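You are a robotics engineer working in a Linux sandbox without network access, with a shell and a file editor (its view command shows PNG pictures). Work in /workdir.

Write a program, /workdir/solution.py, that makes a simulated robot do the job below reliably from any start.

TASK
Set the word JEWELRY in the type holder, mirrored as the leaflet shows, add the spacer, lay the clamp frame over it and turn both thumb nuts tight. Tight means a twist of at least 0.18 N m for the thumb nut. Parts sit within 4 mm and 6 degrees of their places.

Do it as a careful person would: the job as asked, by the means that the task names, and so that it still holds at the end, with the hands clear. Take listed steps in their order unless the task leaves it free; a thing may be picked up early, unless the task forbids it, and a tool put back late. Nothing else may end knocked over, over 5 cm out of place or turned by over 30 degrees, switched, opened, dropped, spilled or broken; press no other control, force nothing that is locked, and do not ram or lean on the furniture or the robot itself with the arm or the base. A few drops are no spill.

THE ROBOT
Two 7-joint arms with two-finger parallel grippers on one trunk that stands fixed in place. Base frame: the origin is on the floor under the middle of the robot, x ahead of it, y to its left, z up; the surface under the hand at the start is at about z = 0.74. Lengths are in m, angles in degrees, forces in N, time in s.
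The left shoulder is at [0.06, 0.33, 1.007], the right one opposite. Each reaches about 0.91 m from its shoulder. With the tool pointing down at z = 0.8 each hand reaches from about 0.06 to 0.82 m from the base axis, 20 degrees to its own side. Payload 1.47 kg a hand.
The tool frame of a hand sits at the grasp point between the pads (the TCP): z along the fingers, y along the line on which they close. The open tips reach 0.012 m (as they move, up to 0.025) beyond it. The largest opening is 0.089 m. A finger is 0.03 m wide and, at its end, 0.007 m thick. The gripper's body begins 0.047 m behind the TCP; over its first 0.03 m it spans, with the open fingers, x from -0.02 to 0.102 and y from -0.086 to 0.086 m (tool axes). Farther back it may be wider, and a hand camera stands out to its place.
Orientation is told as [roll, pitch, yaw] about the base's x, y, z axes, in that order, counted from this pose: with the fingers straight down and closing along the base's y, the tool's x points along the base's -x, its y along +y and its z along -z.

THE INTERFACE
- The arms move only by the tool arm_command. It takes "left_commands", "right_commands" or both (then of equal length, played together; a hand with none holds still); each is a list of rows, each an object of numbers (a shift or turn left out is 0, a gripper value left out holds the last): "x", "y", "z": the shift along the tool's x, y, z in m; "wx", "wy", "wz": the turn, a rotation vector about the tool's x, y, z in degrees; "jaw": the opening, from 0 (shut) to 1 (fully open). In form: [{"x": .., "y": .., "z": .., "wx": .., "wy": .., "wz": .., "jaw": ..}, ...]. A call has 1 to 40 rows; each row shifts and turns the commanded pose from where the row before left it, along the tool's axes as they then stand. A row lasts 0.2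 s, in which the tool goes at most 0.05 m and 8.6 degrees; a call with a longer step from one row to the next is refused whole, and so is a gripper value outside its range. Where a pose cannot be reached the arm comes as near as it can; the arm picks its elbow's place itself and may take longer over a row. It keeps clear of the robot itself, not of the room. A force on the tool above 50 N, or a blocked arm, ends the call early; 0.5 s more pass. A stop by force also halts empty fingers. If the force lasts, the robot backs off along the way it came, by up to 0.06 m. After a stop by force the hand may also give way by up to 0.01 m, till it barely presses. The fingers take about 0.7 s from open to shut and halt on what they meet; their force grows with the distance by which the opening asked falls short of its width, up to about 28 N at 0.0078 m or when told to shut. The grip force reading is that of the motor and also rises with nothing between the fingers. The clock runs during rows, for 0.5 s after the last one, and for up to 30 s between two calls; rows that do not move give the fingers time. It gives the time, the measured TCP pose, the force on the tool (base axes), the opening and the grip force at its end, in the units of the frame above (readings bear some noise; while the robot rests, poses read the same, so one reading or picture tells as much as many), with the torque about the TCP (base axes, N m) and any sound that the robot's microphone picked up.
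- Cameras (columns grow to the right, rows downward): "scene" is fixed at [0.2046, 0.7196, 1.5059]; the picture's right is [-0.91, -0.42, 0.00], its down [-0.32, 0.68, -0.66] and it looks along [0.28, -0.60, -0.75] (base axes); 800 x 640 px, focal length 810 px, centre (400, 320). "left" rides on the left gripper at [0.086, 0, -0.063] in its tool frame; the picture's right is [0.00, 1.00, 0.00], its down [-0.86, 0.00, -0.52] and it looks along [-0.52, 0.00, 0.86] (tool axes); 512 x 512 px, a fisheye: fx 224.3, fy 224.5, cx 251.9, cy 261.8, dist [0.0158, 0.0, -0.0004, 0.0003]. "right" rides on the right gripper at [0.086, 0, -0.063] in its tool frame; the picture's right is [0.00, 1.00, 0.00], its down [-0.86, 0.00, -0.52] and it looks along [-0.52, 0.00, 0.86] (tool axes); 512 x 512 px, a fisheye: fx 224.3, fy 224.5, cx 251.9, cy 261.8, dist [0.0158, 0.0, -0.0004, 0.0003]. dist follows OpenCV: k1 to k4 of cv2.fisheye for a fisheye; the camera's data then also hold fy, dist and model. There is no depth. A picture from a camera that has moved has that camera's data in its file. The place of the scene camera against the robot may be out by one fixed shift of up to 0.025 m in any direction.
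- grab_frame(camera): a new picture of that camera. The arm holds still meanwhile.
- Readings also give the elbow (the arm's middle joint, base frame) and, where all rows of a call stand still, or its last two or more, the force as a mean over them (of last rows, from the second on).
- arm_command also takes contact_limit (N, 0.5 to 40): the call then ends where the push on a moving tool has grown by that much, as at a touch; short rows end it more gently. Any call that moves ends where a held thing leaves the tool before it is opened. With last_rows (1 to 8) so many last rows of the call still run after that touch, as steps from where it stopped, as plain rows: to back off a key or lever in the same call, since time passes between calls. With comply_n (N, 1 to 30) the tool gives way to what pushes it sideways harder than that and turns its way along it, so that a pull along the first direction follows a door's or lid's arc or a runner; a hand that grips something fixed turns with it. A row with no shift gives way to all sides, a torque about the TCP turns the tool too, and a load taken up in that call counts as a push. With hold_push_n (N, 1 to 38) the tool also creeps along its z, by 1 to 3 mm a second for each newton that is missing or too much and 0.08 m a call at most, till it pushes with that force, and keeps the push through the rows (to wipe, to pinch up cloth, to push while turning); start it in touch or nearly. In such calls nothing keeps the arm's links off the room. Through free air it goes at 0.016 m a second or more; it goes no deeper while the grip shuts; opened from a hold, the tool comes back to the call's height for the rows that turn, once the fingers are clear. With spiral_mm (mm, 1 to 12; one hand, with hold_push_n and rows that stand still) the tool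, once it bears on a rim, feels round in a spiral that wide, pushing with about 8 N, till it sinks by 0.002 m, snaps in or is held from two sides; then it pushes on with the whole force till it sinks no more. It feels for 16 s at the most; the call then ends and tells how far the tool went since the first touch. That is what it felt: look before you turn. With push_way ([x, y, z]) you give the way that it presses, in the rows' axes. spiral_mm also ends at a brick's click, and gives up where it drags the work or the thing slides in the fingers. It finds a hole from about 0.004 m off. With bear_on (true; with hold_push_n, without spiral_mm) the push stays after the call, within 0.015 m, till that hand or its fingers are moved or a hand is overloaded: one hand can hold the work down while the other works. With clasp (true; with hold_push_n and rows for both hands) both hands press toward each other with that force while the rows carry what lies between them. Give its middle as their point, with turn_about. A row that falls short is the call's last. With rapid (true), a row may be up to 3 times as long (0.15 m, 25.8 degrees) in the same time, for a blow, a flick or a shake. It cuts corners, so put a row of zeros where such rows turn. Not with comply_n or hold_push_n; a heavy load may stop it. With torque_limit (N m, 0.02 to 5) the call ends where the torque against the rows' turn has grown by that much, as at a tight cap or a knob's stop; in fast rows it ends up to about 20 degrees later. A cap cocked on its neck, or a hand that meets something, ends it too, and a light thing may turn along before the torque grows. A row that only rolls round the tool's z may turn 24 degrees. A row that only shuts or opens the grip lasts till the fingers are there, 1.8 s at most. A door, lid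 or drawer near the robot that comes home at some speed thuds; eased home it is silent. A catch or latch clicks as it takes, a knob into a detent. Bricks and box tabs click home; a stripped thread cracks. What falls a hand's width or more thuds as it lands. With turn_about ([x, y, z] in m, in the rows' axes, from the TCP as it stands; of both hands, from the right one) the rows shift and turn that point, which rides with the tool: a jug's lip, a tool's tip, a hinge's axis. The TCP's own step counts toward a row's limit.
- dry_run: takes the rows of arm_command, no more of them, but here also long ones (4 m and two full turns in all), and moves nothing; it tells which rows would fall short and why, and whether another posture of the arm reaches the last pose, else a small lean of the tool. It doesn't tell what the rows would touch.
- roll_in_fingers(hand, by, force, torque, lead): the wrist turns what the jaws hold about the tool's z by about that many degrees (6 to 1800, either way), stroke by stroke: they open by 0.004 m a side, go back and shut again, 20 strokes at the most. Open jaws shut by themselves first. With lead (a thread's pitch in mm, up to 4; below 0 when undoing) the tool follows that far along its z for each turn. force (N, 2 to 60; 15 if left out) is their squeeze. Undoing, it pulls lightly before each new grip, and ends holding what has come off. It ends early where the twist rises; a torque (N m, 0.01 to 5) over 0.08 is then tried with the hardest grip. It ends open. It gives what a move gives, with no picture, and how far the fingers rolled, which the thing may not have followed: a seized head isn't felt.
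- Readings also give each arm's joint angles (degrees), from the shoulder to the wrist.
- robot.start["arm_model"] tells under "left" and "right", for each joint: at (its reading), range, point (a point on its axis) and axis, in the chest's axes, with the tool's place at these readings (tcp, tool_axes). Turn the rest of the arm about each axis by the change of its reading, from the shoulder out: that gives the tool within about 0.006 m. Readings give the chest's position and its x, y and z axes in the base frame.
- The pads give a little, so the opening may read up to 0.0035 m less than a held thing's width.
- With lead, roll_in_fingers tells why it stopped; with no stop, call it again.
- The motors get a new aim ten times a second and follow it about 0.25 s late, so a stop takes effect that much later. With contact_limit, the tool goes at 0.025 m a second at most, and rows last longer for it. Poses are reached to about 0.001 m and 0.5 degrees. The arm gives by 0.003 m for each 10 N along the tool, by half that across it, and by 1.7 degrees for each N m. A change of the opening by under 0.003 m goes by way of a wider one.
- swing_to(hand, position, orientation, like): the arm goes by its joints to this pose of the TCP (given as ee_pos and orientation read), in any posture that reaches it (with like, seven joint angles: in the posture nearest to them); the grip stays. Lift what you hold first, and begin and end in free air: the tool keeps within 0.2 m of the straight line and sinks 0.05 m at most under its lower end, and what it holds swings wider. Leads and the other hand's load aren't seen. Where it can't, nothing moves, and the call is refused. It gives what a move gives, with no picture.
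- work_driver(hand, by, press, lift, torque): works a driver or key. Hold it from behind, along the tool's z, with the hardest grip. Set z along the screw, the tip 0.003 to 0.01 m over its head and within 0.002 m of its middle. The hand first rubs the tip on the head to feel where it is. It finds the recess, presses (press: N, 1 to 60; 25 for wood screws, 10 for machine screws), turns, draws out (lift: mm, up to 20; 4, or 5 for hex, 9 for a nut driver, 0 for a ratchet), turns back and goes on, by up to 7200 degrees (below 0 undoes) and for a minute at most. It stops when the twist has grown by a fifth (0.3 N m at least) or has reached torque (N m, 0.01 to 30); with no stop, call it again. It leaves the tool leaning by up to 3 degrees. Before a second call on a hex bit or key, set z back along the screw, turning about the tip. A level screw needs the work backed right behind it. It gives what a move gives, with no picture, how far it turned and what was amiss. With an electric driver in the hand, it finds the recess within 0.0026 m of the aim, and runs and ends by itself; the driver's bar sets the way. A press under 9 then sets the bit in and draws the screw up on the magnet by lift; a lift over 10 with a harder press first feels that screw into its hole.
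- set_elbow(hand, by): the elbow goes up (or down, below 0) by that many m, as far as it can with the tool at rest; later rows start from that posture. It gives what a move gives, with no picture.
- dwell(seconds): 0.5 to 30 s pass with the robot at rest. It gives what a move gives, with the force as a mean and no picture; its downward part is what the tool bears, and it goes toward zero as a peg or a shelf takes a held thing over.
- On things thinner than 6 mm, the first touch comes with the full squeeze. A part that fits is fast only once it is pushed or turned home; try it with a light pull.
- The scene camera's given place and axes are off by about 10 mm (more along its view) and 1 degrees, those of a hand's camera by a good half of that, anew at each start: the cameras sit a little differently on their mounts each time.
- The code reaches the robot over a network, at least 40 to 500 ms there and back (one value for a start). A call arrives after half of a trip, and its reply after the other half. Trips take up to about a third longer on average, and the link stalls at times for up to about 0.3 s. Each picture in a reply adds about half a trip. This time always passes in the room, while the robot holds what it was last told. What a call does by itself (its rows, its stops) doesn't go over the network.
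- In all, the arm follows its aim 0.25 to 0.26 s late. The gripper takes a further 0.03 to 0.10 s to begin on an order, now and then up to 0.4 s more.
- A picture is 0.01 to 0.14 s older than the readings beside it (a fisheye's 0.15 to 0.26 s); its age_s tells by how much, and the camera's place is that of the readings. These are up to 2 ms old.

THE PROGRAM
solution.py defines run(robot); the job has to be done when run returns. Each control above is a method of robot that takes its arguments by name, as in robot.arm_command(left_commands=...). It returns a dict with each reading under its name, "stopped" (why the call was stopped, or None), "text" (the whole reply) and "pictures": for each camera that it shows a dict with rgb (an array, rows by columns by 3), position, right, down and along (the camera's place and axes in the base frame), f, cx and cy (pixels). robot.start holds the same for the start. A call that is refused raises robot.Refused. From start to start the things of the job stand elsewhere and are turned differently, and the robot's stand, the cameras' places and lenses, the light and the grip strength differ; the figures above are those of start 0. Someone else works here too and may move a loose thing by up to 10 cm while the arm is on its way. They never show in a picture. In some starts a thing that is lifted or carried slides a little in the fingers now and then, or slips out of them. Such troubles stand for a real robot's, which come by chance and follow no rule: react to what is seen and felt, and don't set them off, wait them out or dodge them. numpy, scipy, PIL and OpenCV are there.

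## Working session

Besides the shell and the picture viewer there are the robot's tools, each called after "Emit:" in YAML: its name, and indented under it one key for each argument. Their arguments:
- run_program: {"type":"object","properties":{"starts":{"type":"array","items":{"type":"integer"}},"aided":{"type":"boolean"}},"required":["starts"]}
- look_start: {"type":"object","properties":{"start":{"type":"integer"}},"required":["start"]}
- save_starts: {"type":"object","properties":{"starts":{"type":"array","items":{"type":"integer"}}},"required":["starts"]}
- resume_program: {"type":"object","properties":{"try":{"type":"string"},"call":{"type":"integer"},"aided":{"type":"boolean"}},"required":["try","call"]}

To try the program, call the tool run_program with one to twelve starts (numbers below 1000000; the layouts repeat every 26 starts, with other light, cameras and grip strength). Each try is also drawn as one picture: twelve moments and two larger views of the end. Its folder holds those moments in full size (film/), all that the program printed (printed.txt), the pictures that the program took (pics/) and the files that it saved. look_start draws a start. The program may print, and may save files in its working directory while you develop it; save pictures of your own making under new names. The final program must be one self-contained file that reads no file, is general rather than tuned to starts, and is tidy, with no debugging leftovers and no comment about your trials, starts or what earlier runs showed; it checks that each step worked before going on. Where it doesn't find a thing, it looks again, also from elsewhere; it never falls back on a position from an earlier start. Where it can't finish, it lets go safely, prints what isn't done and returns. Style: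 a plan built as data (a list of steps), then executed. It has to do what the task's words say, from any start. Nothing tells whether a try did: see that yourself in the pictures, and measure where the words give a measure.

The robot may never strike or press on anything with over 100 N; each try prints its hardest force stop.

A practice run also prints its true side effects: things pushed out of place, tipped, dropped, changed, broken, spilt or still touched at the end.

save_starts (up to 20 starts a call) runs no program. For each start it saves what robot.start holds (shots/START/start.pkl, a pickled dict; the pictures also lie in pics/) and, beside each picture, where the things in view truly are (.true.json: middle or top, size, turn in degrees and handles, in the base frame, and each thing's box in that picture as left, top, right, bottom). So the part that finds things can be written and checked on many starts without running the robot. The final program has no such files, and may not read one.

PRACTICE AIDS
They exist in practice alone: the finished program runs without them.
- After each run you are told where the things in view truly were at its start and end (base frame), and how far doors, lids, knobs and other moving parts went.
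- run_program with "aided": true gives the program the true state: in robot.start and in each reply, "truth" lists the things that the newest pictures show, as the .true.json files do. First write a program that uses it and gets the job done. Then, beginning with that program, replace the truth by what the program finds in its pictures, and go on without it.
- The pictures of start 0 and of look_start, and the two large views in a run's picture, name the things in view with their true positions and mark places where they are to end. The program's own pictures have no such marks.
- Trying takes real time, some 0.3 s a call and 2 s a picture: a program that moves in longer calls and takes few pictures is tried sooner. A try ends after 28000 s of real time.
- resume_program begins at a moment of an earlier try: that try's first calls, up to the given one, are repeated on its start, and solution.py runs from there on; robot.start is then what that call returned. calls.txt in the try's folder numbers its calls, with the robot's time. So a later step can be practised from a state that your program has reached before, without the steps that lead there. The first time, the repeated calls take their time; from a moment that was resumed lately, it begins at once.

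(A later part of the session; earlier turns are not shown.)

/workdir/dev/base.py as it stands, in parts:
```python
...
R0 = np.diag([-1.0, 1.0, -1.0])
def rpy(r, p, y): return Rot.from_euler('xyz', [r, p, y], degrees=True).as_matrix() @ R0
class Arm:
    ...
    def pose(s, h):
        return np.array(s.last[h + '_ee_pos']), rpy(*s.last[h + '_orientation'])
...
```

View /tmp/a.png

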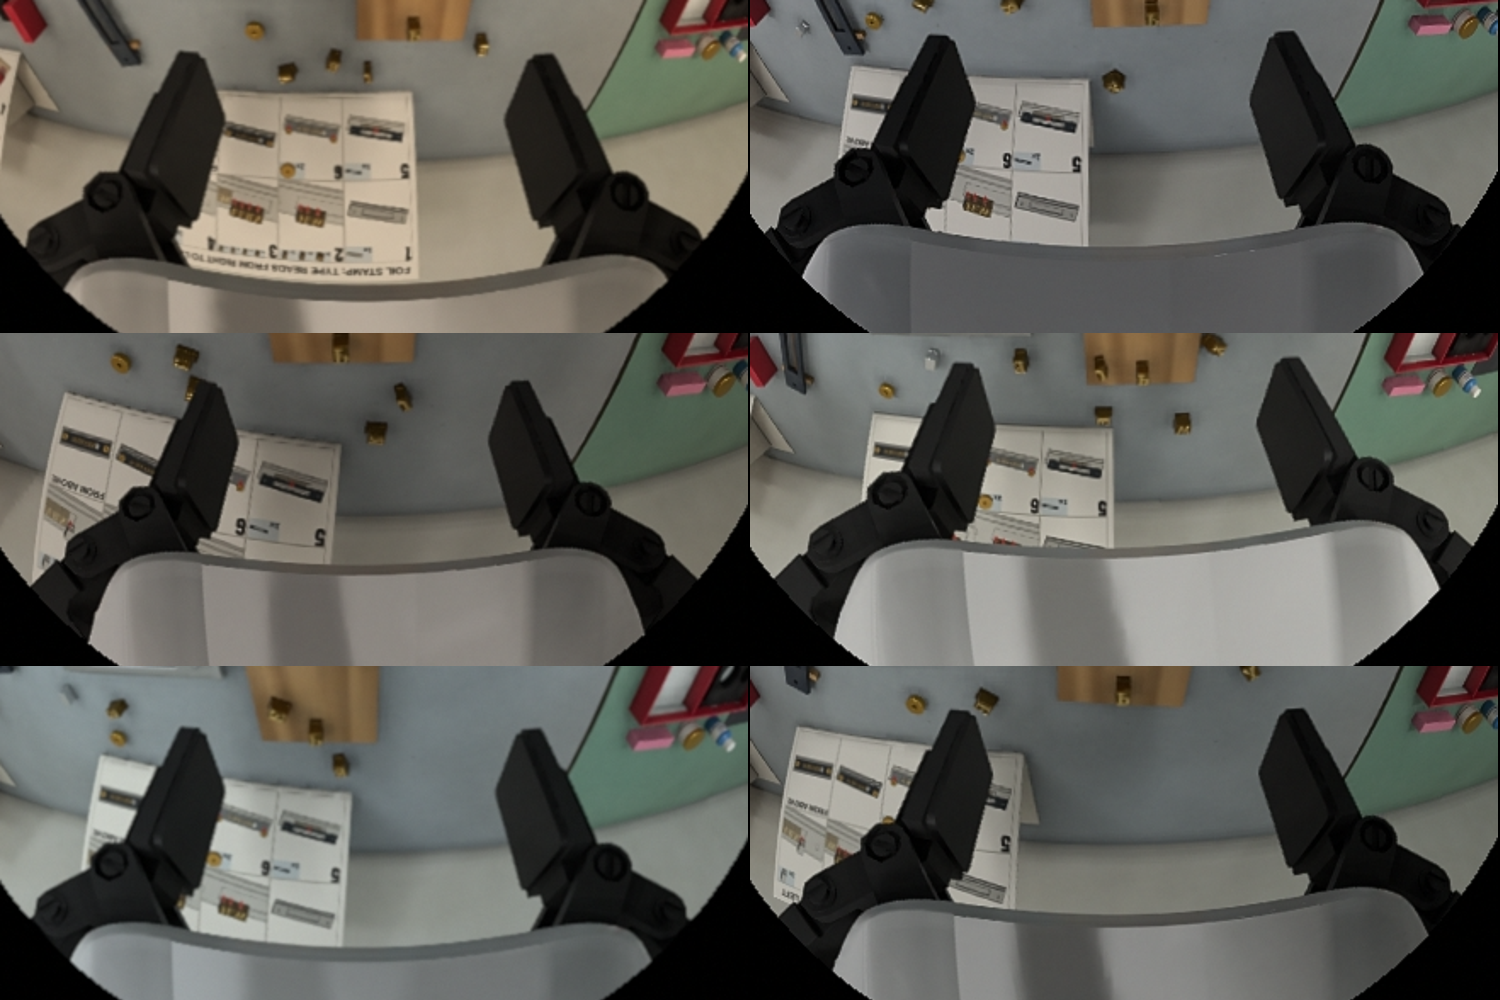

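```bash
cd /workdir; cat >> dev/base.py <<'E'

SH = {'left': np.array([0.06, 0.33, 1.007]), 'right': np.array([0.06, -0.33, 1.007])}
def stretch(h, p, R):
    v = np.array(p) - 0.2468 * R[:, 2] - SH[h]
    a = v @ R[:, 2]
    return np.hypot(a, np.linalg.norm(v - a * R[:, 2]) - 0.076)
def az(h, p): return np.degrees(np.arctan2(p[1] - SH[h][1], p[0] - SH[h][0]))
def split(R):
    """R = lean * Rz(yaw) * R0"""
    z = -R[:, 2]; ax = np.cross([0, 0, 1], z); s = np.linalg.norm(ax)
    lean = ax / s * np.arctan2(s, z[2]) if s > 1e-9 else np.zeros(3)
    Y = Rot.from_rotvec(-lean).as_matrix() @ R @ R0
    return lean, np.degrees(np.arctan2(Y[1, 0], Y[0, 0]))
def join(lean, yaw): return Rot.from_rotvec(lean).as_matrix() @ rpy(0, 0, yaw)
def outward(h, p, deg):
    a = np.radians(az(h, p)); return np.radians(deg) * np.array([np.sin(a), -np.cos(a), 0])
def go(a, h, p, R, jaw=None, tail=0, **kw):
    p0, Ra = a.pose(h); p = np.array(p, float)
    l0, y0 = split(Ra); l1, y1 = split(R)
    sg = 1 if h == 'left' else -1
    j7 = a.last[h + '_joint angles'][6]
    est = j7 + sg * ((y1 - y0) - (az(h, p) - az(h, p0)))
    y1 += sg * 360 * np.round(-est / 360)
    n = max(1, int(np.ceil(max(np.linalg.norm(p - p0) / 0.045, (abs(y1 - y0) + np.degrees(np.linalg.norm(l1 - l0))) / 8.3))))
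    rows = []; Rk = Ra
    for k in range(1, n + 1):
        Rn = join(l0 + (l1 - l0) * k / n, y0 + (y1 - y0) * k / n)
        d = Rk.T @ (p - p0) / n; w = np.degrees(Rot.from_matrix(Rk.T @ Rn).as_rotvec())
        row = dict(zip(('x', 'y', 'z', 'wx', 'wy', 'wz'), map(float, [*d, *w])))
        if jaw is not None: row['jaw'] = jaw
        rows.append(row); Rk = Rn
    rows += [{'x': 0.0}] * tail
    for i in range(0, len(rows), 40):
        a.last = a.r.arm_command(**{h + '_commands': rows[i:i + 40]}, **kw)
    q, Rq = a.pose(h)
    print('go', h, n, 'err', np.round((q - p) * 1000, 1), np.round(np.degrees(Rot.from_matrix(Rq @ R.T).as_rotvec()), 2), a.last['stopped'], 'st %.3f' % stretch(h, p, R), 'F', a.last[h+'_contact_force'], 'w', a.last[h+'_width'], 'J', np.round(a.last[h+'_joint angles']).astype(int))
E
cat dev/base.py > solution.py; cat >> solution.py <<'E'
def run(robot):
    a = Arm(robot); t0=time.time()
    go(a, 'right', [0.35, -0.4, 1.05], R0)
    h = 'left'
    for p, y, tail in [([0.45, 0.35, 0.85], 90, 0), ([0.55, 0.0, 0.85], 270, 3), ([0.40, 0.1, 0.85], 90, 0)]:
        go(a, h, p, rpy(0, 0, y), tail=tail)
        a.last = robot.dwell(seconds=1.0); print('dwell', np.round((a.pose(h)[0] - p) * 1e3, 1))
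        a.last = robot.arm_command(left_commands=[{'x': 0.0}]); print('zero', np.round((a.pose(h)[0] - p) * 1e3, 1))
        for i in range(3): go(a, h, p, rpy(0, 0, y))
    for k in range(6):
        a.last = robot.arm_command(left_commands=[{'x': 0.0005}]); print('step', np.round((a.pose(h)[0] - p) * 1e3, 1))
    for k in range(6):
        a.last = robot.arm_command(left_commands=[{'x': -0.0005}]); print('step', np.round((a.pose(h)[0] - p) * 1e3, 1))
    for j in (1.0, 0.55, 0.35, 0.22, 0.0):
        go(a, h, [0.40, 0.1, 0.775], rpy(0, 0, 90), jaw=j, tail=3)
        go(a, h, [0.40, 0.1, 0.74], rpy(0, 0, 90), contact_limit=3)
        print(a.last[h + '_ee_pos'], a.last['stopped'])
        a.last = robot.dwell(seconds=0.5); print(a.last[h + '_ee_pos'], a.last[h + '_contact_force'])
        go(a, h, [0.40, 0.1, 0.775], rpy(0, 0, 90))
    print(a.last['text'], time.time()-t0)
E
```

```text
(no output)
```

Emit:
run_program:
  starts: [0]

```text
start 0: the program ran to its end; ended at 72 s after 52 calls; force stops 0; side effects: none; picture: runs/005_start0/film.png
truly, at the start (base frame, m): letter j type middle [0.715, 0.272, 0.752], turned -86.0 degrees; letter e type middle [0.44, 0.207, 0.752], turned -118.0 degrees; letter w type middle [0.36, 0.416, 0.753], turned -141.0 degrees; letter e type middle [0.661, 0.434, 0.753], turned 93.0 degrees; letter l type middle [0.369, 0.334, 0.752], turned 8.0 degrees; letter r type middle [0.691, 0.222, 0.752], turned 71.0 degrees; letter y type middle [0.719, 0.151, 0.752], turned -161.0 degrees; spacer middle [0.448, 0.147, 0.75], turned 161.0 degrees; clamp frame middle [0.613, -0.147, 0.756], turned 13.0 degrees; thumb nut middle [0.639, 0.114, 0.747], turned -150.0 degrees; thumb nut middle [0.402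, -0.039, 0.747], turned -87.0 degrees; letter f type middle [0.504, 0.28, 0.76], turned -88.0 degrees; type holder middle [0.534, 0.1, 0.759], turned -90.0 degrees; type board middle [0.564, 0.33, 0.744], turned -90.0 degrees; frame rest middle [0.613, -0.147, 0.746], turned -77.0 degrees; letter p type middle [0.624, 0.33, 0.76], turned -89.0 degrees
truly, at the end (base frame, m): letter j type middle [0.715, 0.272, 0.752], turned -86.0 degrees; letter e type middle [0.44, 0.207, 0.752], turned -118.0 degrees; letter w type middle [0.36, 0.416, 0.753], turned -141.0 degrees; letter e type middle [0.661, 0.434, 0.753], turned 93.0 degrees; letter l type middle [0.369, 0.334, 0.752], turned 8.0 degrees; letter r type middle [0.691, 0.222, 0.752], turned 71.0 degrees; letter y type middle [0.719, 0.151, 0.752], turned -161.0 degrees; spacer middle [0.429, 0.088, 0.747], turned -12.0 degrees; clamp frame middle [0.613, -0.147, 0.756], turned 13.0 degrees; thumb nut middle [0.639, 0.114, 0.747], turned -150.0 degrees; thumb nut middle [0.402, -0.039, 0.747], turned -87.0 degrees; type holder middle [0.534, 0.1, 0.759], turned -90.0 degrees; letter f type middle [0.504, 0.28, 0.76], turned -88.0 degrees; type board middle [0.564, 0.33, 0.744], turned -90.0 degrees; letter p type middle [0.624, 0.33, 0.76], turned -89.0 degrees; frame rest middle [0.613, -0.147, 0.746], turned -77.0 degrees
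 now lies on the row's line, as far along as the tool got
[0.4075, 0.0982, 0.7849] [0.7, 0.3, -0.4]
go left 1 err [4.6 0.3 7.9] [-0.7  -1.1   0.31] None st 0.335 F [-1.3, 5.4, 11.6] w 0.0318 J [ 47   9 -13 142   4  28 -59]
go left 1 err [-2.9 -1.  -3.8] [0.7 0.8 0. ] None st 0.335 F [-1.3, 2.2, 9.7] w 0.0203 J [ 47  11 -12 141   5  29 -59]
go left 1 err [-4.  -1.  31.5] [0.8  1.   0.01] stopped in row 1 (left hand): the force on the tool changed by as much as was asked; the commanded pose now lies on the row's line, as far along as the tool got st 0.335 F [-1.4, 0.5, 2.6] w 0.0201 J [ 47  11 -12 141   5  30 -59]
[0.396, 0.099, 0.7715] stopped in row 1 (left hand): the force on the tool changed by as much as was asked; the commanded pose now lies on the row's line, as far along as the tool got
[0.3951, 0.0995, 0.7713] [-0.8, -0.8, 3.5]
go left 1 err [ 0.6  1.1 -0.6] [ 0.   0.1 -0.5] None st 0.335 F [0.0, -0.2, -0.6] w 0.0201 J [ 47  11 -12 141   5  29 -60]
go left 1 err [ 0.1 -1.1  0.7] [0.  0.1 0. ] None st 0.335 F [-0.5, 1.1, -1.2] w 0.0003 J [ 47  10 -12 141   5  29 -59]
go left 1 err [-0.2  0.2 24.6] [0.  0.1 0. ] stopped in row 1 (left hand): the force on the tool changed by as much as was asked; the commanded pose now lies on the row's line, as far along as the tool got st 0.335 F [-0.6, 1.6, -0.1] w 0.0003 J [ 46  12 -12 141   6  27 -60]
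[0.3998, 0.1002, 0.7646] stopped in row 1 (left hand): the force on the tool changed by as much as was asked; the commanded pose now lies on the row's line, as far along as the tool got
[0.3988, 0.1, 0.7645] [-0.8, 0.8, -0.3]
go left 1 err [0.3 0.1 0. ] [-0.   0.1  0.1] None st 0.335 F [0.2, -0.2, 0.7] w 0.0003 J [ 47  10 -12 141   5  29 -59]
time: 71.5
left_ee_pos: [0.4003, 0.1001, 0.775]
left_orientation: [0.1, 0.0, 90.1]
left_contact_force: [0.2, -0.2, 0.7]
left_wrist_torque: [-0.01, 0.0, 0.0]
left_width: 0.0003
left_grasp_force: 22.8
left_joint angles: [46.6, 10.5, -12.1, 141.3, 4.6, 28.6, -59.3]
left_elbow: [0.1406, 0.2599, 1.2876]
right_ee_pos: [0.3518, -0.4011, 1.0483]
right_orientation: [0.3, -0.1, 0.2]
right_contact_force: [-0.6, 0.4, 0.6]
right_wrist_torque: [0.03, 0.01, 0.03]
right_width: 0.0889
right_grasp_force: 0.0
right_joint angles: [-44.7, -39.0, 22.2, 134.6, 14.2, 82.5, 150.8]
right_elbow: [-0.0319, -0.2134, 1.266]
left joints allow a turn about the tool's z of: [120.0, -270.0]
chest position: [-0.0001, 0.0001, 1.007]
chest axes: [[1.0, 0.0, 0.0], [0.0, 1.0, 0.0], [0.0, 0.0, 1.0]] 81.81842279434204
```

```bash
cd /workdir; cut -c1-200 $(ls -d runs/* | tail -1)/printed.txt
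```

```text
go right 44 err [ 1.8 -1.1 -1.6] [ 0.3 -0.1  0.1] None st 0.365 F [-0.5, 0.4, -0.4] w 0.0889 J [-45 -39  22 135  14  82 151]
go left 11 err [ 1.7  0.  -3.4] [0.1 0.3 0.2] None st 0.327 F [-0.4, -0.2, -0.3] w 0.0885 J [ 32  -4 -35 143  -4  41 -90]
dwell [ 1.6 -0.4 -3.3]
zero [ 1.6 -0.4 -3.3]
go left 1 err [-0.8  0.6  0.2] [ 0.3 -0.2 -0. ] None st 0.327 F [0.1, 0.1, 0.5] w 0.0885 J [ 32  -6 -35 143  -5  41 -89]
go left 1 err [ 0.  -0.7  1.2] [-0.4 -0.   0.1] None st 0.327 F [0.5, -0.2, 0.2] w 0.0885 J [ 32  -6 -35 143  -4  42 -90]
go left 1 err [-0.6  0.4  0.3] [0.1 0.2 0.1] None st 0.327 F [0.0, 0.2, 0.3] w 0.0885 J [ 32  -5 -35 143  -5  42 -89]
go left 22 err [-2.  -2.3  2.2] [-0.1 -0.2 -0.1] None st 0.523 F [-0.4, 0.3, 0.2] w 0.0885 J [ 59  33 -30  96  19  56 112]
dwell [-2.1 -2.3  2.2]
zero [-2.1 -2.3  2.2]
go left 1 err [ 1.3  0.6 -0.3] [-0.1 -0.2 -0.2] None st 0.523 F [-0.4, 0.3, -0.9] w 0.0885 J [ 58  34 -30  96  20  56 112]
go left 1 err [-0.3  0.6 -0.3] [0.3 0.  0.4] None st 0.523 F [0.7, -0.2, -0.1] w 0.0885 J [ 59  34 -30  95  19  56 112]
go left 1 err [-0.3  0.5 -0.1] [-0.3  0.2 -0.2] None st 0.523 F [-0.1, -0.2, 0.2] w 0.0885 J [ 58  33 -30  96  20  56 111]
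go left 22 err [ 0.1 -0.2 -0.2] [0.3 0.  0.1] None st 0.346 F [-1.3, 1.3, -0.5] w 0.0885 J [ 43  -1  -9 139  -1  42 -55]
dwell [ 0.2 -0.4 -0.2]
zero [ 0.2 -0.4 -0.2]
go left 1 err [-0.2 -0.8  0.6] [ 0.2 -0.1  0.1] None st 0.346 F [0.0, 0.7, 0.6] w 0.0885 J [ 43  -1  -9 139  -1  42 -55]
go left 1 err [0.3 0.6 0.2] [-0.3  0.   0. ] None st 0.346 F [0.9, -0.4, -0.4] w 0.0885 J [ 43  -1  -9 139   0  42 -56]
go left 1 err [0.3 0.6 0.3] [0.2 0.3 0. ] None st 0.346 F [-0.9, -0.6, -0.2] w 0.0885 J [ 43  -1  -9 139   0  42 -56]
step [-1.  -0.4  0.1]
step [-0.8 -0.2 -0.7]
step [-0.8 -0.2 -0.6]
step [-0.6 -1.1 -0.6]
step [-0.5 -1.   0.6]
step [-0.1 -2.2  0.3]
step [-0.1 -2.2  0.4]
step [-0.6 -0.9  0.3]
step [-0.7 -0.2  0.5]
step [-0.8 -0.2  0.4]
step [-0.1  0.4 -0.6]
step [-0.2  1.2 -0.4]
go left 2 err [ 1.4 -1.8 -1.2] [-0.3  0.  -0.1] None st 0.335 F [0.6, 0.2, 0.5] w 0.0885 J [ 48  11 -13 141   6  28 -60]
go left 1 err [ 1.3 -1.7 32.9] [-0.3 -0.2 -0.1] stopped in row 1 (left hand): the force on the tool changed by as much as was asked; the commanded pose now lies on the row's line, as far along as the 
[0.4013, 0.0983, 0.7729] stopped in row 1 (left hand): the force on the tool changed by as much as was asked; the commanded pose now lies on the row's line, as far along as the tool got
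[0.4015, 0.0982, 0.773] [-0.6, 0.0, 0.9]
go left 1 err [-0.2  0.4  0.7] [0.1 0.1 0. ] None st 0.335 F [0.5, 0.6, 1.4] w 0.0885 J [ 48  10 -13 141   5  29 -60]
go left 1 err [ 6.  -2.3  8. ] [-0.4 -1.4  0.2] None st 0.335 F [3.9, 1.9, 13.0] w 0.0503 J [ 48  10 -14 141   4  28 -58]
go left 1 err [ 6.1 -2.2 43.1] [-0.5  -1.8   0.31] stopped in row 1 (left hand): the force on the tool changed by as much as was asked; the commanded pose now lies on the row's line, as far along as t
[0.4061, 0.0978, 0.7831] stopped in row 1 (left hand): the force on the tool changed by as much as was asked; the commanded pose now lies on the row's line, as far along as the tool got
[0.4061, 0.0978, 0.7832] [0.3, -0.2, 1.1]
go left 1 err [ 5.5 -2.2  7.9] [-0.4 -1.2  0.2] None st 0.335 F [3.0, 1.2, 11.8] w 0.0504 J [ 48  10 -14 141   4  28 -59]
go left 1 err [ 7.  -1.6 10.1] [-1.09 -1.5   0.41] None st 0.335 F [7.2, 4.2, 27.0] w 0.0331 J [ 48   9 -14 142   5  28 -59]
go left 2 err [ 7.4 -1.9 44.8] [-1.19 -1.91  0.52] stopped in row 1 (left hand): the force on the tool changed by as much as was asked; the commanded pose now lies on the row's line, as far along as t
[0.4074, 0.0981, 0.7848] stopped in row 1 (left hand): the force on the tool changed by as much as was asked; the commanded pose now lies on the row's line, as far along as the tool got
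[0.4075, 0.0982, 0.7849] [0.7, 0.3, -0.4]
go left 1 err [4.6 0.3 7.9] [-0.7  -1.1   0.31] None st 0.335 F [-1.3, 5.4, 11.6] w 0.0318 J [ 47   9 -13 142   4  28 -59]
go left 1 err [-2.9 -1.  -3.8] [0.7 0.8 0. ] None st 0.335 F [-1.3, 2.2, 9.7] w 0.0203 J [ 47  11 -12 141   5  29 -59]
go left 1 err [-4.  -1.  31.5] [0.8  1.   0.01] stopped in row 1 (left hand): the force on the tool changed by as much as was asked; the commanded pose now lies on the row's line, as far along as the 
[0.396, 0.099, 0.7715] stopped in row 1 (left hand): the force on the tool changed by as much as was asked; the commanded pose now lies on the row's line, as far along as the tool got
[0.3951, 0.0995, 0.7713] [-0.8, -0.8, 3.5]
go left 1 err [ 0.6  1.1 -0.6] [ 0.   0.1 -0.5] None st 0.335 F [0.0, -0.2, -0.6] w 0.0201 J [ 47  11 -12 141   5  29 -60]
go left 1 err [ 0.1 -1.1  0.7] [0.  0.1 0. ] None st 0.335 F [-0.5, 1.1, -1.2] w 0.0003 J [ 47  10 -12 141   5  29 -59]
go left 1 err [-0.2  0.2 24.6] [0.  0.1 0. ] stopped in row 1 (left hand): the force on the tool changed by as much as was asked; the commanded pose now lies on the row's line, as far along as the too
[0.3998, 0.1002, 0.7646] stopped in row 1 (left hand): the force on the tool changed by as much as was asked; the commanded pose now lies on the row's line, as far along as the tool got
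[0.3988, 0.1, 0.7645] [-0.8, 0.8, -0.3]
go left 1 err [0.3 0.1 0. ] [-0.   0.1  0.1] None st 0.335 F [0.2, -0.2, 0.7] w 0.0003 J [ 47  10 -12 141   5  29 -59]
time: 71.5
left_ee_pos: [0.4003, 0.1001, 0.775]
left_orientation: [0.1, 0.0, 90.1]
left_contact_force: [0.2, -0.2, 0.7]
left_wrist_torque: [-0.01, 0.0, 0.0]
left_width: 0.0003
left_grasp_force: 22.8
left_joint angles: [46.6, 10.5, -12.1, 141.3, 4.6, 28.6, -59.3]
left_elbow: [0.1406, 0.2599, 1.2876]
right_ee_pos: [0.3518, -0.4011, 1.0483]
right_orientation: [0.3, -0.1, 0.2]
right_contact_force: [-0.6, 0.4, 0.6]
right_wrist_torque: [0.03, 0.01, 0.03]
right_width: 0.0889
right_grasp_force: 0.0
right_joint angles: [-44.7, -39.0, 22.2, 134.6, 14.2, 82.5, 150.8]
right_elbow: [-0.0319, -0.2134, 1.266]
left joints allow a turn about the tool's z of: [120.0, -270.0]
chest position: [-0.0001, 0.0001, 1.007]
chest axes: [[1.0, 0.0, 0.0], [0.0, 1.0, 0.0], [0.0, 0.0, 1.0]] 81.81842279434204
```

```bash
cd /workdir; cat > dev/base.py <<'E'
import time, pickle
import numpy as np
from scipy.spatial.transform import Rotation as Rot
R0 = np.diag([-1.0, 1.0, -1.0])
def rpy(r, p, y): return Rot.from_euler('xyz', [r, p, y], degrees=True).as_matrix() @ R0
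SH = {'left': np.array([0.06, 0.33, 1.007]), 'right': np.array([0.06, -0.33, 1.007])}
def stretch(h, p, R):
    v = np.array(p) - 0.2468 * R[:, 2] - SH[h]
    a = v @ R[:, 2]
    return np.hypot(a, np.linalg.norm(v - a * R[:, 2]) - 0.076)
def az(h, p): return np.degrees(np.arctan2(p[1] - SH[h][1], p[0] - SH[h][0]))
def split(R):
    z = -R[:, 2]; ax = np.cross([0, 0, 1], z); s = np.linalg.norm(ax)
    lean = ax / s * np.arctan2(s, z[2]) if s > 1e-9 else np.zeros(3)
    Y = Rot.from_rotvec(-lean).as_matrix() @ R @ R0
    return lean, np.degrees(np.arctan2(Y[1, 0], Y[0, 0]))
def join(lean, yaw): return Rot.from_rotvec(lean).as_matrix() @ rpy(0, 0, yaw)
def outward(h, p, deg):
    a = np.radians(az(h, p)); return np.radians(deg) * np.array([np.sin(a), -np.cos(a), 0])
def leaned(h, p, yaw, lim=0.62):
    for d in range(0, 40, 2):
        R = join(outward(h, p, d), yaw)
        if stretch(h, p, R) < lim: return R
class Arm:
    def __init__(s, robot):
        s.r = robot; s.last = robot.start; s.log = []; s.cmd = {h: s.pose(h) for h in SH}
    def pose(s, h):
        return np.array(s.last[h + '_ee_pos']), rpy(*s.last[h + '_orientation'])
    def snap(s, h, tag='', cam=None):
        r = s.r.grab_frame(camera=cam or h)
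        s.log.append(dict(tag=tag, hand=h, pic=r['pictures'][cam or h], cmd=s.cmd[h], last={k: v for k, v in s.last.items() if k != 'pictures'}, truth=r.get('truth')))
        return r
    def save(s, name): pickle.dump(s.log, open(name, 'wb'))
    def go(a, h, p, R=None, jaw=None, tail=0, step=0.045, **kw):
        p0, Ra = a.cmd[h]; p = np.array(p, float)
        if R is None: R = Ra
        l0, y0 = split(Ra); l1, y1 = split(R)
        sg = 1 if h == 'left' else -1
        j7 = a.last[h + '_joint angles'][6]
        y1 = y0 + (y1 - y0 + 180) % 360 - 180
        est = j7 + sg * ((y1 - y0) - (az(h, p) - az(h, p0)))
        if abs(est) > 205: y1 -= sg * 360 * np.sign(est)
        n = max(1, int(np.ceil(max(np.linalg.norm(p - p0) / step, (abs(y1 - y0) + np.degrees(np.linalg.norm(l1 - l0))) / 8.3))))
        rows = []; Rk = Ra
        for k in range(1, n + 1):
            Rn = join(l0 + (l1 - l0) * k / n, y0 + (y1 - y0) * k / n)
            d = Rk.T @ (p - p0) / n; w = np.degrees(Rot.from_matrix(Rk.T @ Rn).as_rotvec())
            row = dict(zip(('x', 'y', 'z', 'wx', 'wy', 'wz'), map(float, [*d, *w])))
            if jaw is not None: row['jaw'] = jaw
            rows.append(row); Rk = Rn
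        rows += [{'x': 0.0}] * tail
        for i in range(0, len(rows), 40):
            a.last = a.r.arm_command(**{h + '_commands': rows[i:i + 40]}, **kw)
        q, Rq = a.pose(h)
        a.cmd[h] = (p, R)
        if a.last['stopped']:
            u = (p - p0) / max(np.linalg.norm(p - p0), 1e-9)
            a.cmd[h] = (p0 + u * (u @ (q - p0)), R) if 'line' in a.last['stopped'] else (q, Rq)
        print('go', h, n, np.round(q, 4), 'err', np.round((q - p) * 1000, 1), np.round(np.degrees(Rot.from_matrix(Rq @ R.T).as_rotvec()), 1), (a.last['stopped'] or '')[:60], 'st %.3f' % stretch(h, p, R), 'F', a.last[h+'_contact_force'], 'w', a.last[h+'_width'], 'J', np.round(a.last[h+'_joint angles']).astype(int), a.last['time'])
E
cat dev/base.py > solution.py; cat >> solution.py <<'E'
def run(robot):
    a = Arm(robot); t0=time.time()
    things = {}
    def note(r):
        for t in r['truth']: things[(t['name'], *t['centre'])] = t
    note(robot.start)
    a.go('right', [0.30, -0.42, 1.0], R0)
    h = 'left'
    for p in [(0.50, 0.33), (0.70, 0.30), (0.70, 0.08), (0.50, 0.05)]:
        p = [*p, 0.93]
        a.go(h, p, join(outward(h, p, 18), az(h, p) + 25)); note(a.snap(h, 'survey'))
    hc = np.array([t for t in things.values() if t['name'] == 'type holder'][0]['centre'])
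    def calib(h):
        sg = 1 if h == 'left' else -1
        for dy, z, yaw, lean in [(0, 0.82, 0, 0), (0.05, 0.82, 90, 0), (0, 0.86, 150, 12), (-0.05, 0.82, 270, 0)]:
            p = [hc[0] - (0.04 if yaw == 150 else 0), hc[1] + sg * dy, z]
            a.go(h, p, join(outward(h, p, lean), sg * yaw)); note(a.snap(h, 'calib'))
    def visit(h, ts):
        for t in ts:
            c = np.array(t['centre'])
            for k in (0, 1):
                yaw = t['yaw'] + 180 * k
                if c[0] > 0.64 and np.cos(np.radians(yaw)) < -0.3: continue
                p = c + [0, 0, 0.065]
                R = leaned(h, p, yaw)
                a.go(h, p, R, jaw=1.0); a.snap(h, (t['name'], t['centre'], t['yaw'], t['tilt']))
    calib(h)
    ts = [t for t in things.values() if t['name'].split()[0] in ('letter', 'spacer', 'thumb', 'clamp')]
    visit(h, sorted([t for t in ts if t['centre'][1] > 0], key=lambda t: t['centre'][1]))
    a.go(h, a.cmd[h][0] + [0, 0, 0.1]); a.go(h, [0.3, 0.45, 1.0], rpy(0, 0, 90))
    h = 'right'
    for p in [(0.50, -0.30), (0.70, -0.28), (0.70, -0.08), (0.50, -0.05)]:
        p = [*p, 0.93]
        a.go(h, p, join(outward(h, p, 18), az(h, p) - 25)); note(a.snap(h, 'survey'))
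    calib(h)
    ts = [t for t in things.values() if t['name'].split()[0] in ('letter', 'spacer', 'thumb', 'clamp')]
    visit(h, sorted([t for t in ts if t['centre'][1] <= 0], key=lambda t: -t['centre'][1]))
    a.save('views.pkl'); print(time.time() - t0)
E
```

```text
(no output)
```

Emit:
run_program:
  starts: [6,7,18]
  aided: true

```text
start 6: the program ran to its end; ended at 166 s after 83 calls; force stops 0; side effects: none; picture: runs/006_start6/film.png
truly, at the start (base frame, m): letter j type middle [0.631, 0.265, 0.76], turned -114.0 degrees; letter e type middle [0.711, 0.107, 0.752], turned -104.0 degrees; letter w type middle [0.491, 0.303, 0.752], turned -114.0 degrees; letter e type middle [0.649, -0.105, 0.752], turned 15.0 degrees; letter l type middle [0.592, 0.376, 0.747], turned 44.0 degrees; letter r type middle [0.574, 0.403, 0.752], turned -7.0 degrees; letter y type middle [0.565, 0.021, 0.752], turned 98.0 degrees; spacer middle [0.769, -0.08, 0.75], turned 82.0 degrees; clamp frame middle [0.623, -0.243, 0.756], turned 30.0 degrees; thumb nut middle [0.471, 0.087, 0.747], turned 156.0 degrees; thumb nut middle [0.72, -0.085, 0.747], turned 69.0 degrees; letter f type middle [0.604, 0.23, 0.76], turned -88.0 degrees; frame rest middle [0.623, -0.243, 0.746], turned -60.0 degrees; type holder middle [0.634, 0.05, 0.759], turned -90.0 degrees; type board middle [0.664, 0.28, 0.744], turned -90.0 degrees; letter p type middle [0.724, 0.28, 0.76], turned -89.0 degrees
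truly, at the end (base frame, m): letter j type middle [0.631, 0.265, 0.76], turned -114.0 degrees; letter e type middle [0.711, 0.107, 0.752], turned -104.0 degrees; letter w type middle [0.491, 0.303, 0.752], turned -114.0 degrees; letter e type middle [0.649, -0.105, 0.752], turned 15.0 degrees; letter l type middle [0.592, 0.376, 0.747], turned 44.0 degrees; letter r type middle [0.574, 0.403, 0.752], turned -7.0 degrees; letter y type middle [0.527, 0.086, 0.753], turned 97.0 degrees; spacer middle [0.769, -0.08, 0.75], turned 82.0 degrees; clamp frame middle [0.623, -0.243, 0.756], turned 30.0 degrees; thumb nut middle [0.471, 0.087, 0.747], turned 156.0 degrees; thumb nut middle [0.72, -0.085, 0.747], turned 69.0 degrees; frame rest middle [0.623, -0.243, 0.746], turned -60.0 degrees; ring box middle [0.614, -0.38, 0.757], turned -104.0 degrees; earring box middle [0.731, -0.375, 0.765], turned 97.0 degrees; ring pad middle [0.604, -0.465, 0.749], turned -95.0 degrees; earring pad middle [0.719, -0.46, 0.748], turned -86.0 degrees
4  50 -72 112  55  63 -50] 112.6
go left 3 [0.5741 0.4023 0.9159] err [ 0.1 -0.7 -1.1] [0.1 0.2 0.7]  st 0.470 F [0.7, -0.8, -1.4] w 0.089 J [ 58  44 -83 107  46  73 -46] 114.9
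go left 10 [0.299  0.447  1.0023] err [-1.  -3.   2.3] [ 0.  -0.1  0.3]  st 0.307 F [0.4, 0.2, 0.0] w 0.089 J [ 113   51 -150  146   23   82 -140] 118.0
go right 6 [ 0.4997 -0.2988  0.9301] err [-0.3  1.2  0.1] [-0.  -0.   0.1]  st 0.322 F [0.1, 0.0, -1.0] w 0.0886 J [  50  -19  -45  143  -24   34 -137] 120.6
go right 5 [ 0.7012 -0.2812  0.9316] err [ 1.2 -1.2  1.6] [ 0.3 -0.   0.1]  st 0.511 F [0.0, 0.4, -0.3] w 0.0886 J [  39   29  -41   98   28   44 -172] 123.4
go right 5 [ 0.7012 -0.0827  0.9311] err [ 1.2 -2.7  1.1] [-0.3  0.1 -0.2]  st 0.555 F [1.1, -0.9, 0.2] w 0.0886 J [  45   36  -32   84   24   48 -169] 125.3
go right 5 [ 0.4998 -0.0507  0.9278] err [-0.2 -0.7 -2.2] [-0.   0.2 -0.1]  st 0.396 F [0.0, 0.2, -0.4] w 0.0886 J [  69    2  -36  128    2   32 -157] 128.1
go right 5 [0.6346 0.0498 0.8212] err [ 0.6 -0.2  1.2] [-0.  -0.1 -0.1]  st 0.615 F [0.0, 0.4, -0.1] w 0.0886 J [  48   57  -27   59   24   68 -157] 130.8
go right 11 [6.347e-01 2.000e-04 8.202e-01] err [0.7 0.2 0.2] [ 0.1 -0.1 -0. ]  st 0.589 F [0.0, 0.7, 0.1] w 0.0886 J [ 56  55 -42  71  37  67 -78] 134.8
go right 9 [0.5944 0.0498 0.8599] err [ 0.4 -0.2 -0.1] [ 0.2 -0.2 -0.2]  st 0.536 F [-0.3, 0.3, 0.0] w 0.0886 J [ 76  49 -55  89  49  54 -22] 137.6
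go right 16 [0.6341 0.1    0.8197] err [ 0.1  0.  -0.3] [ 0.  -0.2 -0. ]  st 0.644 F [-0.3, -0.3, -0.6] w 0.0886 J [ 52  76 -57  34  54  85 114] 141.7
go right 6 [ 0.7684 -0.079   0.8132] err [-0.6  1.  -1.8] [ 0.1 -0.  -0.1]  st 0.619 F [-0.8, -0.5, 0.6] w 0.0886 J [ 45  73 -60  54  63  64  96] 144.3
go right 22 [ 0.7693 -0.0802  0.8148] err [ 0.3 -0.2 -0.2] [ 0.1 -0.   0.2]  st 0.619 F [-0.4, 0.1, 0.4] w 0.0886 J [ 41  67 -46  55  48  59 -81] 149.9
go right 25 [ 0.7204 -0.0858  0.8131] err [ 0.4 -0.8  1.1] [ 0.2 -0.1 -0.3]  st 0.613 F [0.2, -0.6, 0.2] w 0.0886 J [ 49  71 -64  58  62  76 109] 155.9
go right 7 [ 0.6502 -0.1064  0.8179] err [ 1.2 -1.4  0.9] [ 0.1 -0.2 -0.1]  st 0.557 F [0.1, 0.6, -0.1] w 0.0886 J [ 64  67 -72  80  64  77 155] 158.3
go right 4 [ 0.6228 -0.2449  0.8217] err [-0.2 -1.9  0.7] [ 0.4 -0.1  0. ]  st 0.497 F [0.1, 0.8, -0.6] w 0.0886 J [ 63  61 -75  99  63  73 122] 160.0
go right 22 [ 0.6233 -0.2426  0.8205] err [ 0.3  0.4 -0.5] [-0.1  0.   0. ]  st 0.497 F [0.3, -0.8, -0.1] w 0.0886 J [ 52  42 -52 101  39  57 -46] 165.4
176.54212999343872

start 7: the program ran to its end; ended at 146 s after 77 calls; force stops 0; side effects: none; picture: runs/006_start7/film.png
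truly, at the start (base frame, m): letter j type middle [0.613, 0.036, 0.752], turned -159.0 degrees; letter e type middle [0.439, 0.017, 0.752], turned -43.0 degrees; letter w type middle [0.678, 0.279, 0.753], turned -157.0 degrees; letter e type middle [0.523, 0.417, 0.747], turned -112.0 degrees; letter l type middle [0.614, 0.147, 0.752], turned -160.0 degrees; letter r type middle [0.682, 0.094, 0.752], turned -125.0 degrees; letter y type middle [0.633, 0.098, 0.752], turned 101.0 degrees; spacer middle [0.702, 0.176, 0.75], turned 143.0 degrees; clamp frame middle [0.603, -0.221, 0.756], turned 5.0 degrees; thumb nut middle [0.646, -0.071, 0.747], turned 30.0 degrees; thumb nut middle [0.708, -0.075, 0.747], turned -7.0 degrees; letter f type middle [0.489, 0.272, 0.76], turned -90.0 degrees; type holder middle [0.534, 0.05, 0.759], turned -90.0 degrees; frame rest middle [0.603, -0.221, 0.746], turned -85.0 degrees; type board middle [0.551, 0.32, 0.744], turned -92.0 degrees; ring box middle [0.514, -0.38, 0.757], turned -104.0 degrees
truly, at the end (base frame, m): letter j type middle [0.613, 0.036, 0.752], turned -159.0 degrees; letter e type middle [0.439, 0.017, 0.752], turned -43.0 degrees; letter w type middle [0.678, 0.279, 0.753], turned -157.0 degrees; letter e type middle [0.523, 0.417, 0.747], turned -112.0 degrees; letter l type middle [0.614, 0.147, 0.752], turned -160.0 degrees; letter r type middle [0.682, 0.094, 0.752], turned -125.0 degrees; letter y type middle [0.633, 0.098, 0.752], turned 101.0 degrees; spacer middle [0.702, 0.176, 0.75], turned 143.0 degrees; clamp frame middle [0.603, -0.221, 0.756], turned 5.0 degrees; thumb nut middle [0.646, -0.071, 0.747], turned 30.0 degrees; thumb nut middle [0.708, -0.075, 0.747], turned -7.0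 degrees; leaflet middle [0.846, 0.086, 0.873], turned -89.0 degrees; type holder middle [0.534, 0.05, 0.759], turned -90.0 degrees; frame rest middle [0.603, -0.221, 0.746], turned -85.0 degrees; letter f type middle [0.489, 0.272, 0.76], turned -90.0 degrees; letter p type middle [0.611, 0.319, 0.76], turned -91.0 degrees
.5219 0.416  0.8101] err [-1.1 -1.  -1.9] [ 0.1 -0.1  0.5]  st 0.398 F [0.0, -0.9, -0.5] w 0.0887 J [ 59  44 -75 124  54  57  21] 98.0
go left 22 [0.5221 0.4155 0.8098] err [-0.9 -1.5 -2.2] [0.2 0.2 0.1]  st 0.398 F [-1.1, -0.1, -0.2] w 0.0887 J [  35   20  -46  127   22   41 -138] 103.6
go left 3 [0.5221 0.4146 0.9093] err [-0.9 -2.4 -2.7] [0.2 0.  0.3]  st 0.423 F [0.3, -0.7, 0.3] w 0.0887 J [  43    6  -54  122    6   54 -127] 105.3
go left 6 [0.2989 0.4452 0.9992] err [-1.1 -4.8 -0.8] [ 0.1 -0.4  0.2]  st 0.307 F [0.1, -0.7, 0.0] w 0.0887 J [ 19 -53 -32 146 -26  82 -88] 107.3
go right 6 [ 0.5004 -0.3006  0.9292] err [ 0.4 -0.6 -0.8] [-0.   0.2 -0. ]  st 0.322 F [0.0, 0.3, -0.3] w 0.0888 J [  75  -36  -68  140  -50   47 -119] 109.2
go right 5 [ 0.7003 -0.2801  0.9306] err [ 0.3 -0.1  0.6] [-0.1  0.2  0.1]  st 0.511 F [1.4, 0.0, 0.2] w 0.0888 J [ 134  -43 -114   96  -50   54 -126] 111.3
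go right 5 [ 0.7012 -0.0817  0.9302] err [ 1.2 -1.7  0.2] [ 0.2 -0.2 -0.1]  st 0.555 F [0.1, 0.3, -0.5] w 0.0888 J [ 158  -51 -115   82  -55   60 -127] 114.2
go right 5 [ 0.5002 -0.0514  0.9294] err [ 0.2 -1.4 -0.6] [-0.1 -0.  -0.1]  st 0.396 F [0.4, -0.5, -0.3] w 0.0888 J [ 128  -33  -89  125  -50   46 -121] 117.3
go right 4 [0.5337 0.0491 0.8206] err [-0.3 -0.9  0.6] [0.1 0.  0.2]  st 0.535 F [0.3, 0.0, -0.1] w 0.0888 J [ 175  -55 -119   89  -51   67 -113] 120.0
go right 11 [ 0.5338 -0.      0.82  ] err [-0.2 -0.   0. ] [-0.2 -0.   0.1]  st 0.505 F [0.1, 0.0, 0.1] w 0.0888 J [ 169  -47 -122   98  -45   61  -28] 124.0
go right 9 [0.494  0.0501 0.8601] err [-0.   0.1  0.1] [ 0.1  0.1 -0.2]  st 0.458 F [0.0, 0.4, -0.4] w 0.0888 J [ 167  -37 -119  110  -46   46   41] 127.1
go right 16 [0.5301 0.092  0.8255] err [-3.9 -8.   5.5] [ 0.9 -1.4 15.3]  st 0.567 F [-1.0, -0.1, 0.6] w 0.0888 J [175 -82 -89  81 -84  91 151] 131.2
go right 8 [ 0.6651 -0.0296  0.8194] err [19.1 41.4  7.4] [ 1.2 -1.4 23.1]  st 0.567 F [0.0, 0.0, 1.0] w 0.0888 J [ 175  -63 -124   67  -51   72  175] 134.0
go right 40 [ 0.6896 -0.0208  0.82  ] err [-18.4  54.2   8. ] [   5.7    4.3 -159.8]  st 0.614 F [0.4, -0.6, 0.1] w 0.0888 J [175 -84 -91  55 -84  90  37] 138.7
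go right 5 [ 0.689  -0.0198  0.8198] err [ 86.  201.2  -1.2] [   3.1    3.4 -172. ]  st 0.482 F [0.1, -0.3, -0.1] w 0.0888 J [175 -84 -91  55 -84  90  37] 140.0
go right 22 [ 0.6891 -0.0198  0.8202] err [ 86.1 201.2  -0.8] [   3.     2.9 -172. ]  st 0.482 F [0.1, -0.9, -0.1] w 0.0888 J [ 176  -83  -92   54  -84   90 -143] 145.6
159.8598072528839

start 18: the program ran to its end; ended at 142 s after 73 calls; force stops 0; side effects: none; picture: runs/006_start18/film.png
truly, at the start (base frame, m): letter j type middle [0.47, 0.214, 0.752], turned -26.0 degrees; letter e type middle [0.749, 0.242, 0.752], turned 179.0 degrees; letter w type middle [0.512, 0.26, 0.756], turned 171.0 degrees; letter e type middle [0.676, 0.265, 0.76], turned -16.0 degrees; letter l type middle [0.68, 0.065, 0.752], turned 92.0 degrees; letter r type middle [0.732, 0.052, 0.752], turned -154.0 degrees; letter y type middle [0.748, 0.192, 0.752], turned 22.0 degrees; spacer middle [0.504, -0.038, 0.75], turned -141.0 degrees; clamp frame middle [0.657, -0.2, 0.756], turned 0.0 degrees; thumb nut middle [0.669, -0.272, 0.747], turned -17.0 degrees; thumb nut middle [0.706, -0.056, 0.747], turned -27.0 degrees; letter f type middle [0.557, 0.257, 0.76], turned -86.0 degrees; type board middle [0.616, 0.309, 0.744], turned -88.0 degrees; letter p type middle [0.676, 0.311, 0.76], turned -87.0 degrees; frame rest middle [0.657, -0.2, 0.746], turned -90.0 degrees; ring box middle [0.564, -0.38, 0.757], turned -104.0 degrees
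truly, at the end (base frame, m): letter j type middle [0.47, 0.214, 0.752], turned -26.0 degrees; letter e type middle [0.749, 0.242, 0.752], turned 179.0 degrees; letter w type middle [0.512, 0.26, 0.756], turned 171.0 degrees; letter e type middle [0.676, 0.265, 0.76], turned -16.0 degrees; letter l type middle [0.68, 0.065, 0.752], turned 92.0 degrees; letter r type middle [0.732, 0.052, 0.752], turned -154.0 degrees; letter y type middle [0.748, 0.192, 0.752], turned 22.0 degrees; spacer middle [0.504, -0.038, 0.75], turned -141.0 degrees; clamp frame middle [0.657, -0.2, 0.756], turned 0.0 degrees; thumb nut middle [0.669, -0.272, 0.747], turned -17.0 degrees; thumb nut middle [0.706, -0.056, 0.747], turned -27.0 degrees; type holder middle [0.584, 0.05, 0.759], turned -90.0 degrees; letter f type middle [0.557, 0.257, 0.76], turned -86.0 degrees; frame rest middle [0.657, -0.2, 0.746], turned -90.0 degrees; type board middle [0.616, 0.309, 0.744], turned -88.0 degrees; letter p type middle [0.676, 0.311, 0.76], turned -87.0 degrees
0.6751 0.3091 0.8262] err [-0.9 -1.9  1.2] [0.1 0.  0.2]  st 0.544 F [0.0, -1.2, -0.9] w 0.089 J [ 136  -66 -106   85  -64   78  -53] 98.2
go left 3 [0.674  0.3104 0.9257] err [-2.  -0.6  0.7] [0.1 0.1 0.3]  st 0.565 F [-0.5, 0.3, -0.1] w 0.089 J [ 136  -59 -100   79  -58   87  -56] 99.8
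go left 10 [0.2978 0.4478 1.0012] err [-2.2 -2.2  1.2] [ 0.1 -0.2  0.1]  st 0.307 F [1.1, 0.1, -0.2] w 0.089 J [ 52 -77 -44 142 -45 104 -64] 102.7
go right 6 [ 0.4991 -0.3011  0.9332] err [-0.9 -1.1  3.2] [0.1 0.1 0. ]  st 0.322 F [0.3, 0.6, 0.7] w 0.0885 J [  74  -36  -66  140  -50   47 -119] 104.7
go right 5 [ 0.6989 -0.2803  0.9314] err [-1.1 -0.3  1.4] [-0.2  0.1 -0.1]  st 0.511 F [-0.6, 0.0, 0.5] w 0.0885 J [ 134  -42 -114   96  -50   54 -126] 106.7
go right 5 [ 0.7013 -0.0811  0.929 ] err [ 1.3 -1.1 -1. ] [-0.2 -0.1  0.1]  st 0.555 F [-0.7, -0.2, 0.5] w 0.0885 J [ 159  -51 -116   82  -55   60 -127] 109.4
go right 5 [ 0.4992 -0.054   0.9289] err [-0.8 -4.  -1.1] [-0.4 -0.3 -0.3]  st 0.396 F [-0.2, 0.2, 0.7] w 0.0885 J [ 128  -32  -89  125  -50   46 -121] 111.4
go right 4 [0.5854 0.0461 0.8228] err [ 1.4 -3.9  2.8] [ 0.1 -0.1  0.1]  st 0.574 F [-0.3, 0.1, 0.6] w 0.0885 J [ 175  -69 -107   75  -65   80 -115] 113.3
go right 11 [ 5.838e-01 -5.000e-04  8.189e-01] err [-0.2 -0.5 -1.1] [ 0.1 -0.2  0.1]  st 0.547 F [-0.3, -0.2, 0.8] w 0.0885 J [ 168  -61 -113   85  -58   72  -28] 117.3
go right 9 [0.5455 0.0501 0.8595] err [ 1.5  0.1 -0.5] [-0.  -0.  -0.1]  st 0.496 F [-0.2, 0.1, -0.4] w 0.0885 J [ 167  -48 -116  100  -55   54   40] 120.1
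go right 16 [0.5708 0.0825 0.8331] err [-13.2 -17.5  13.1] [ 1.4 -4.2 41.2]  st 0.605 F [-0.3, 0.3, -0.7] w 0.0885 J [175 -82 -89  76 -85  89 121] 123.3
go right 16 [ 0.6019 -0.0732  0.824 ] err [ 97.9 -35.2   9. ] [ 1.2 -4.2 41.1]  st 0.459 F [-0.9, -0.4, -0.7] w 0.0885 J [150 -84 -86  94 -86  89 -16] 127.5
go right 22 [ 0.6014 -0.0737  0.8229] err [ 97.4 -35.7   7.9] [ 1.1 -4.  40.9]  st 0.459 F [1.0, 0.5, -0.3] w 0.0885 J [150 -81 -89  94 -83  87 164] 133.0
go right 36 [ 0.6922 -0.0087  0.8305] err [-13.8  47.3  18.5] [  6.8   1.8 -89.4]  st 0.619 F [-0.1, 0.2, 0.0] w 0.0885 J [175 -84 -90  56 -86  89 -12] 138.2
go right 4 [0.5463 0.0383 0.8359] err [-110.7  238.3   14.9] [  7.1   1.6 -89.6]  st 0.538 F [0.2, 0.6, -0.3] w 0.0885 J [162 -84 -86  93 -86  88 -15] 140.0
go right 3 [0.4762 0.0255 0.823 ] err [-192.8  297.5   11. ] [  6.8   1.6 -89.6]  st 0.538 F [0.6, -0.1, -1.0] w 0.0885 J [155 -85 -86 109 -86  86  11] 141.6
153.237078666687
```

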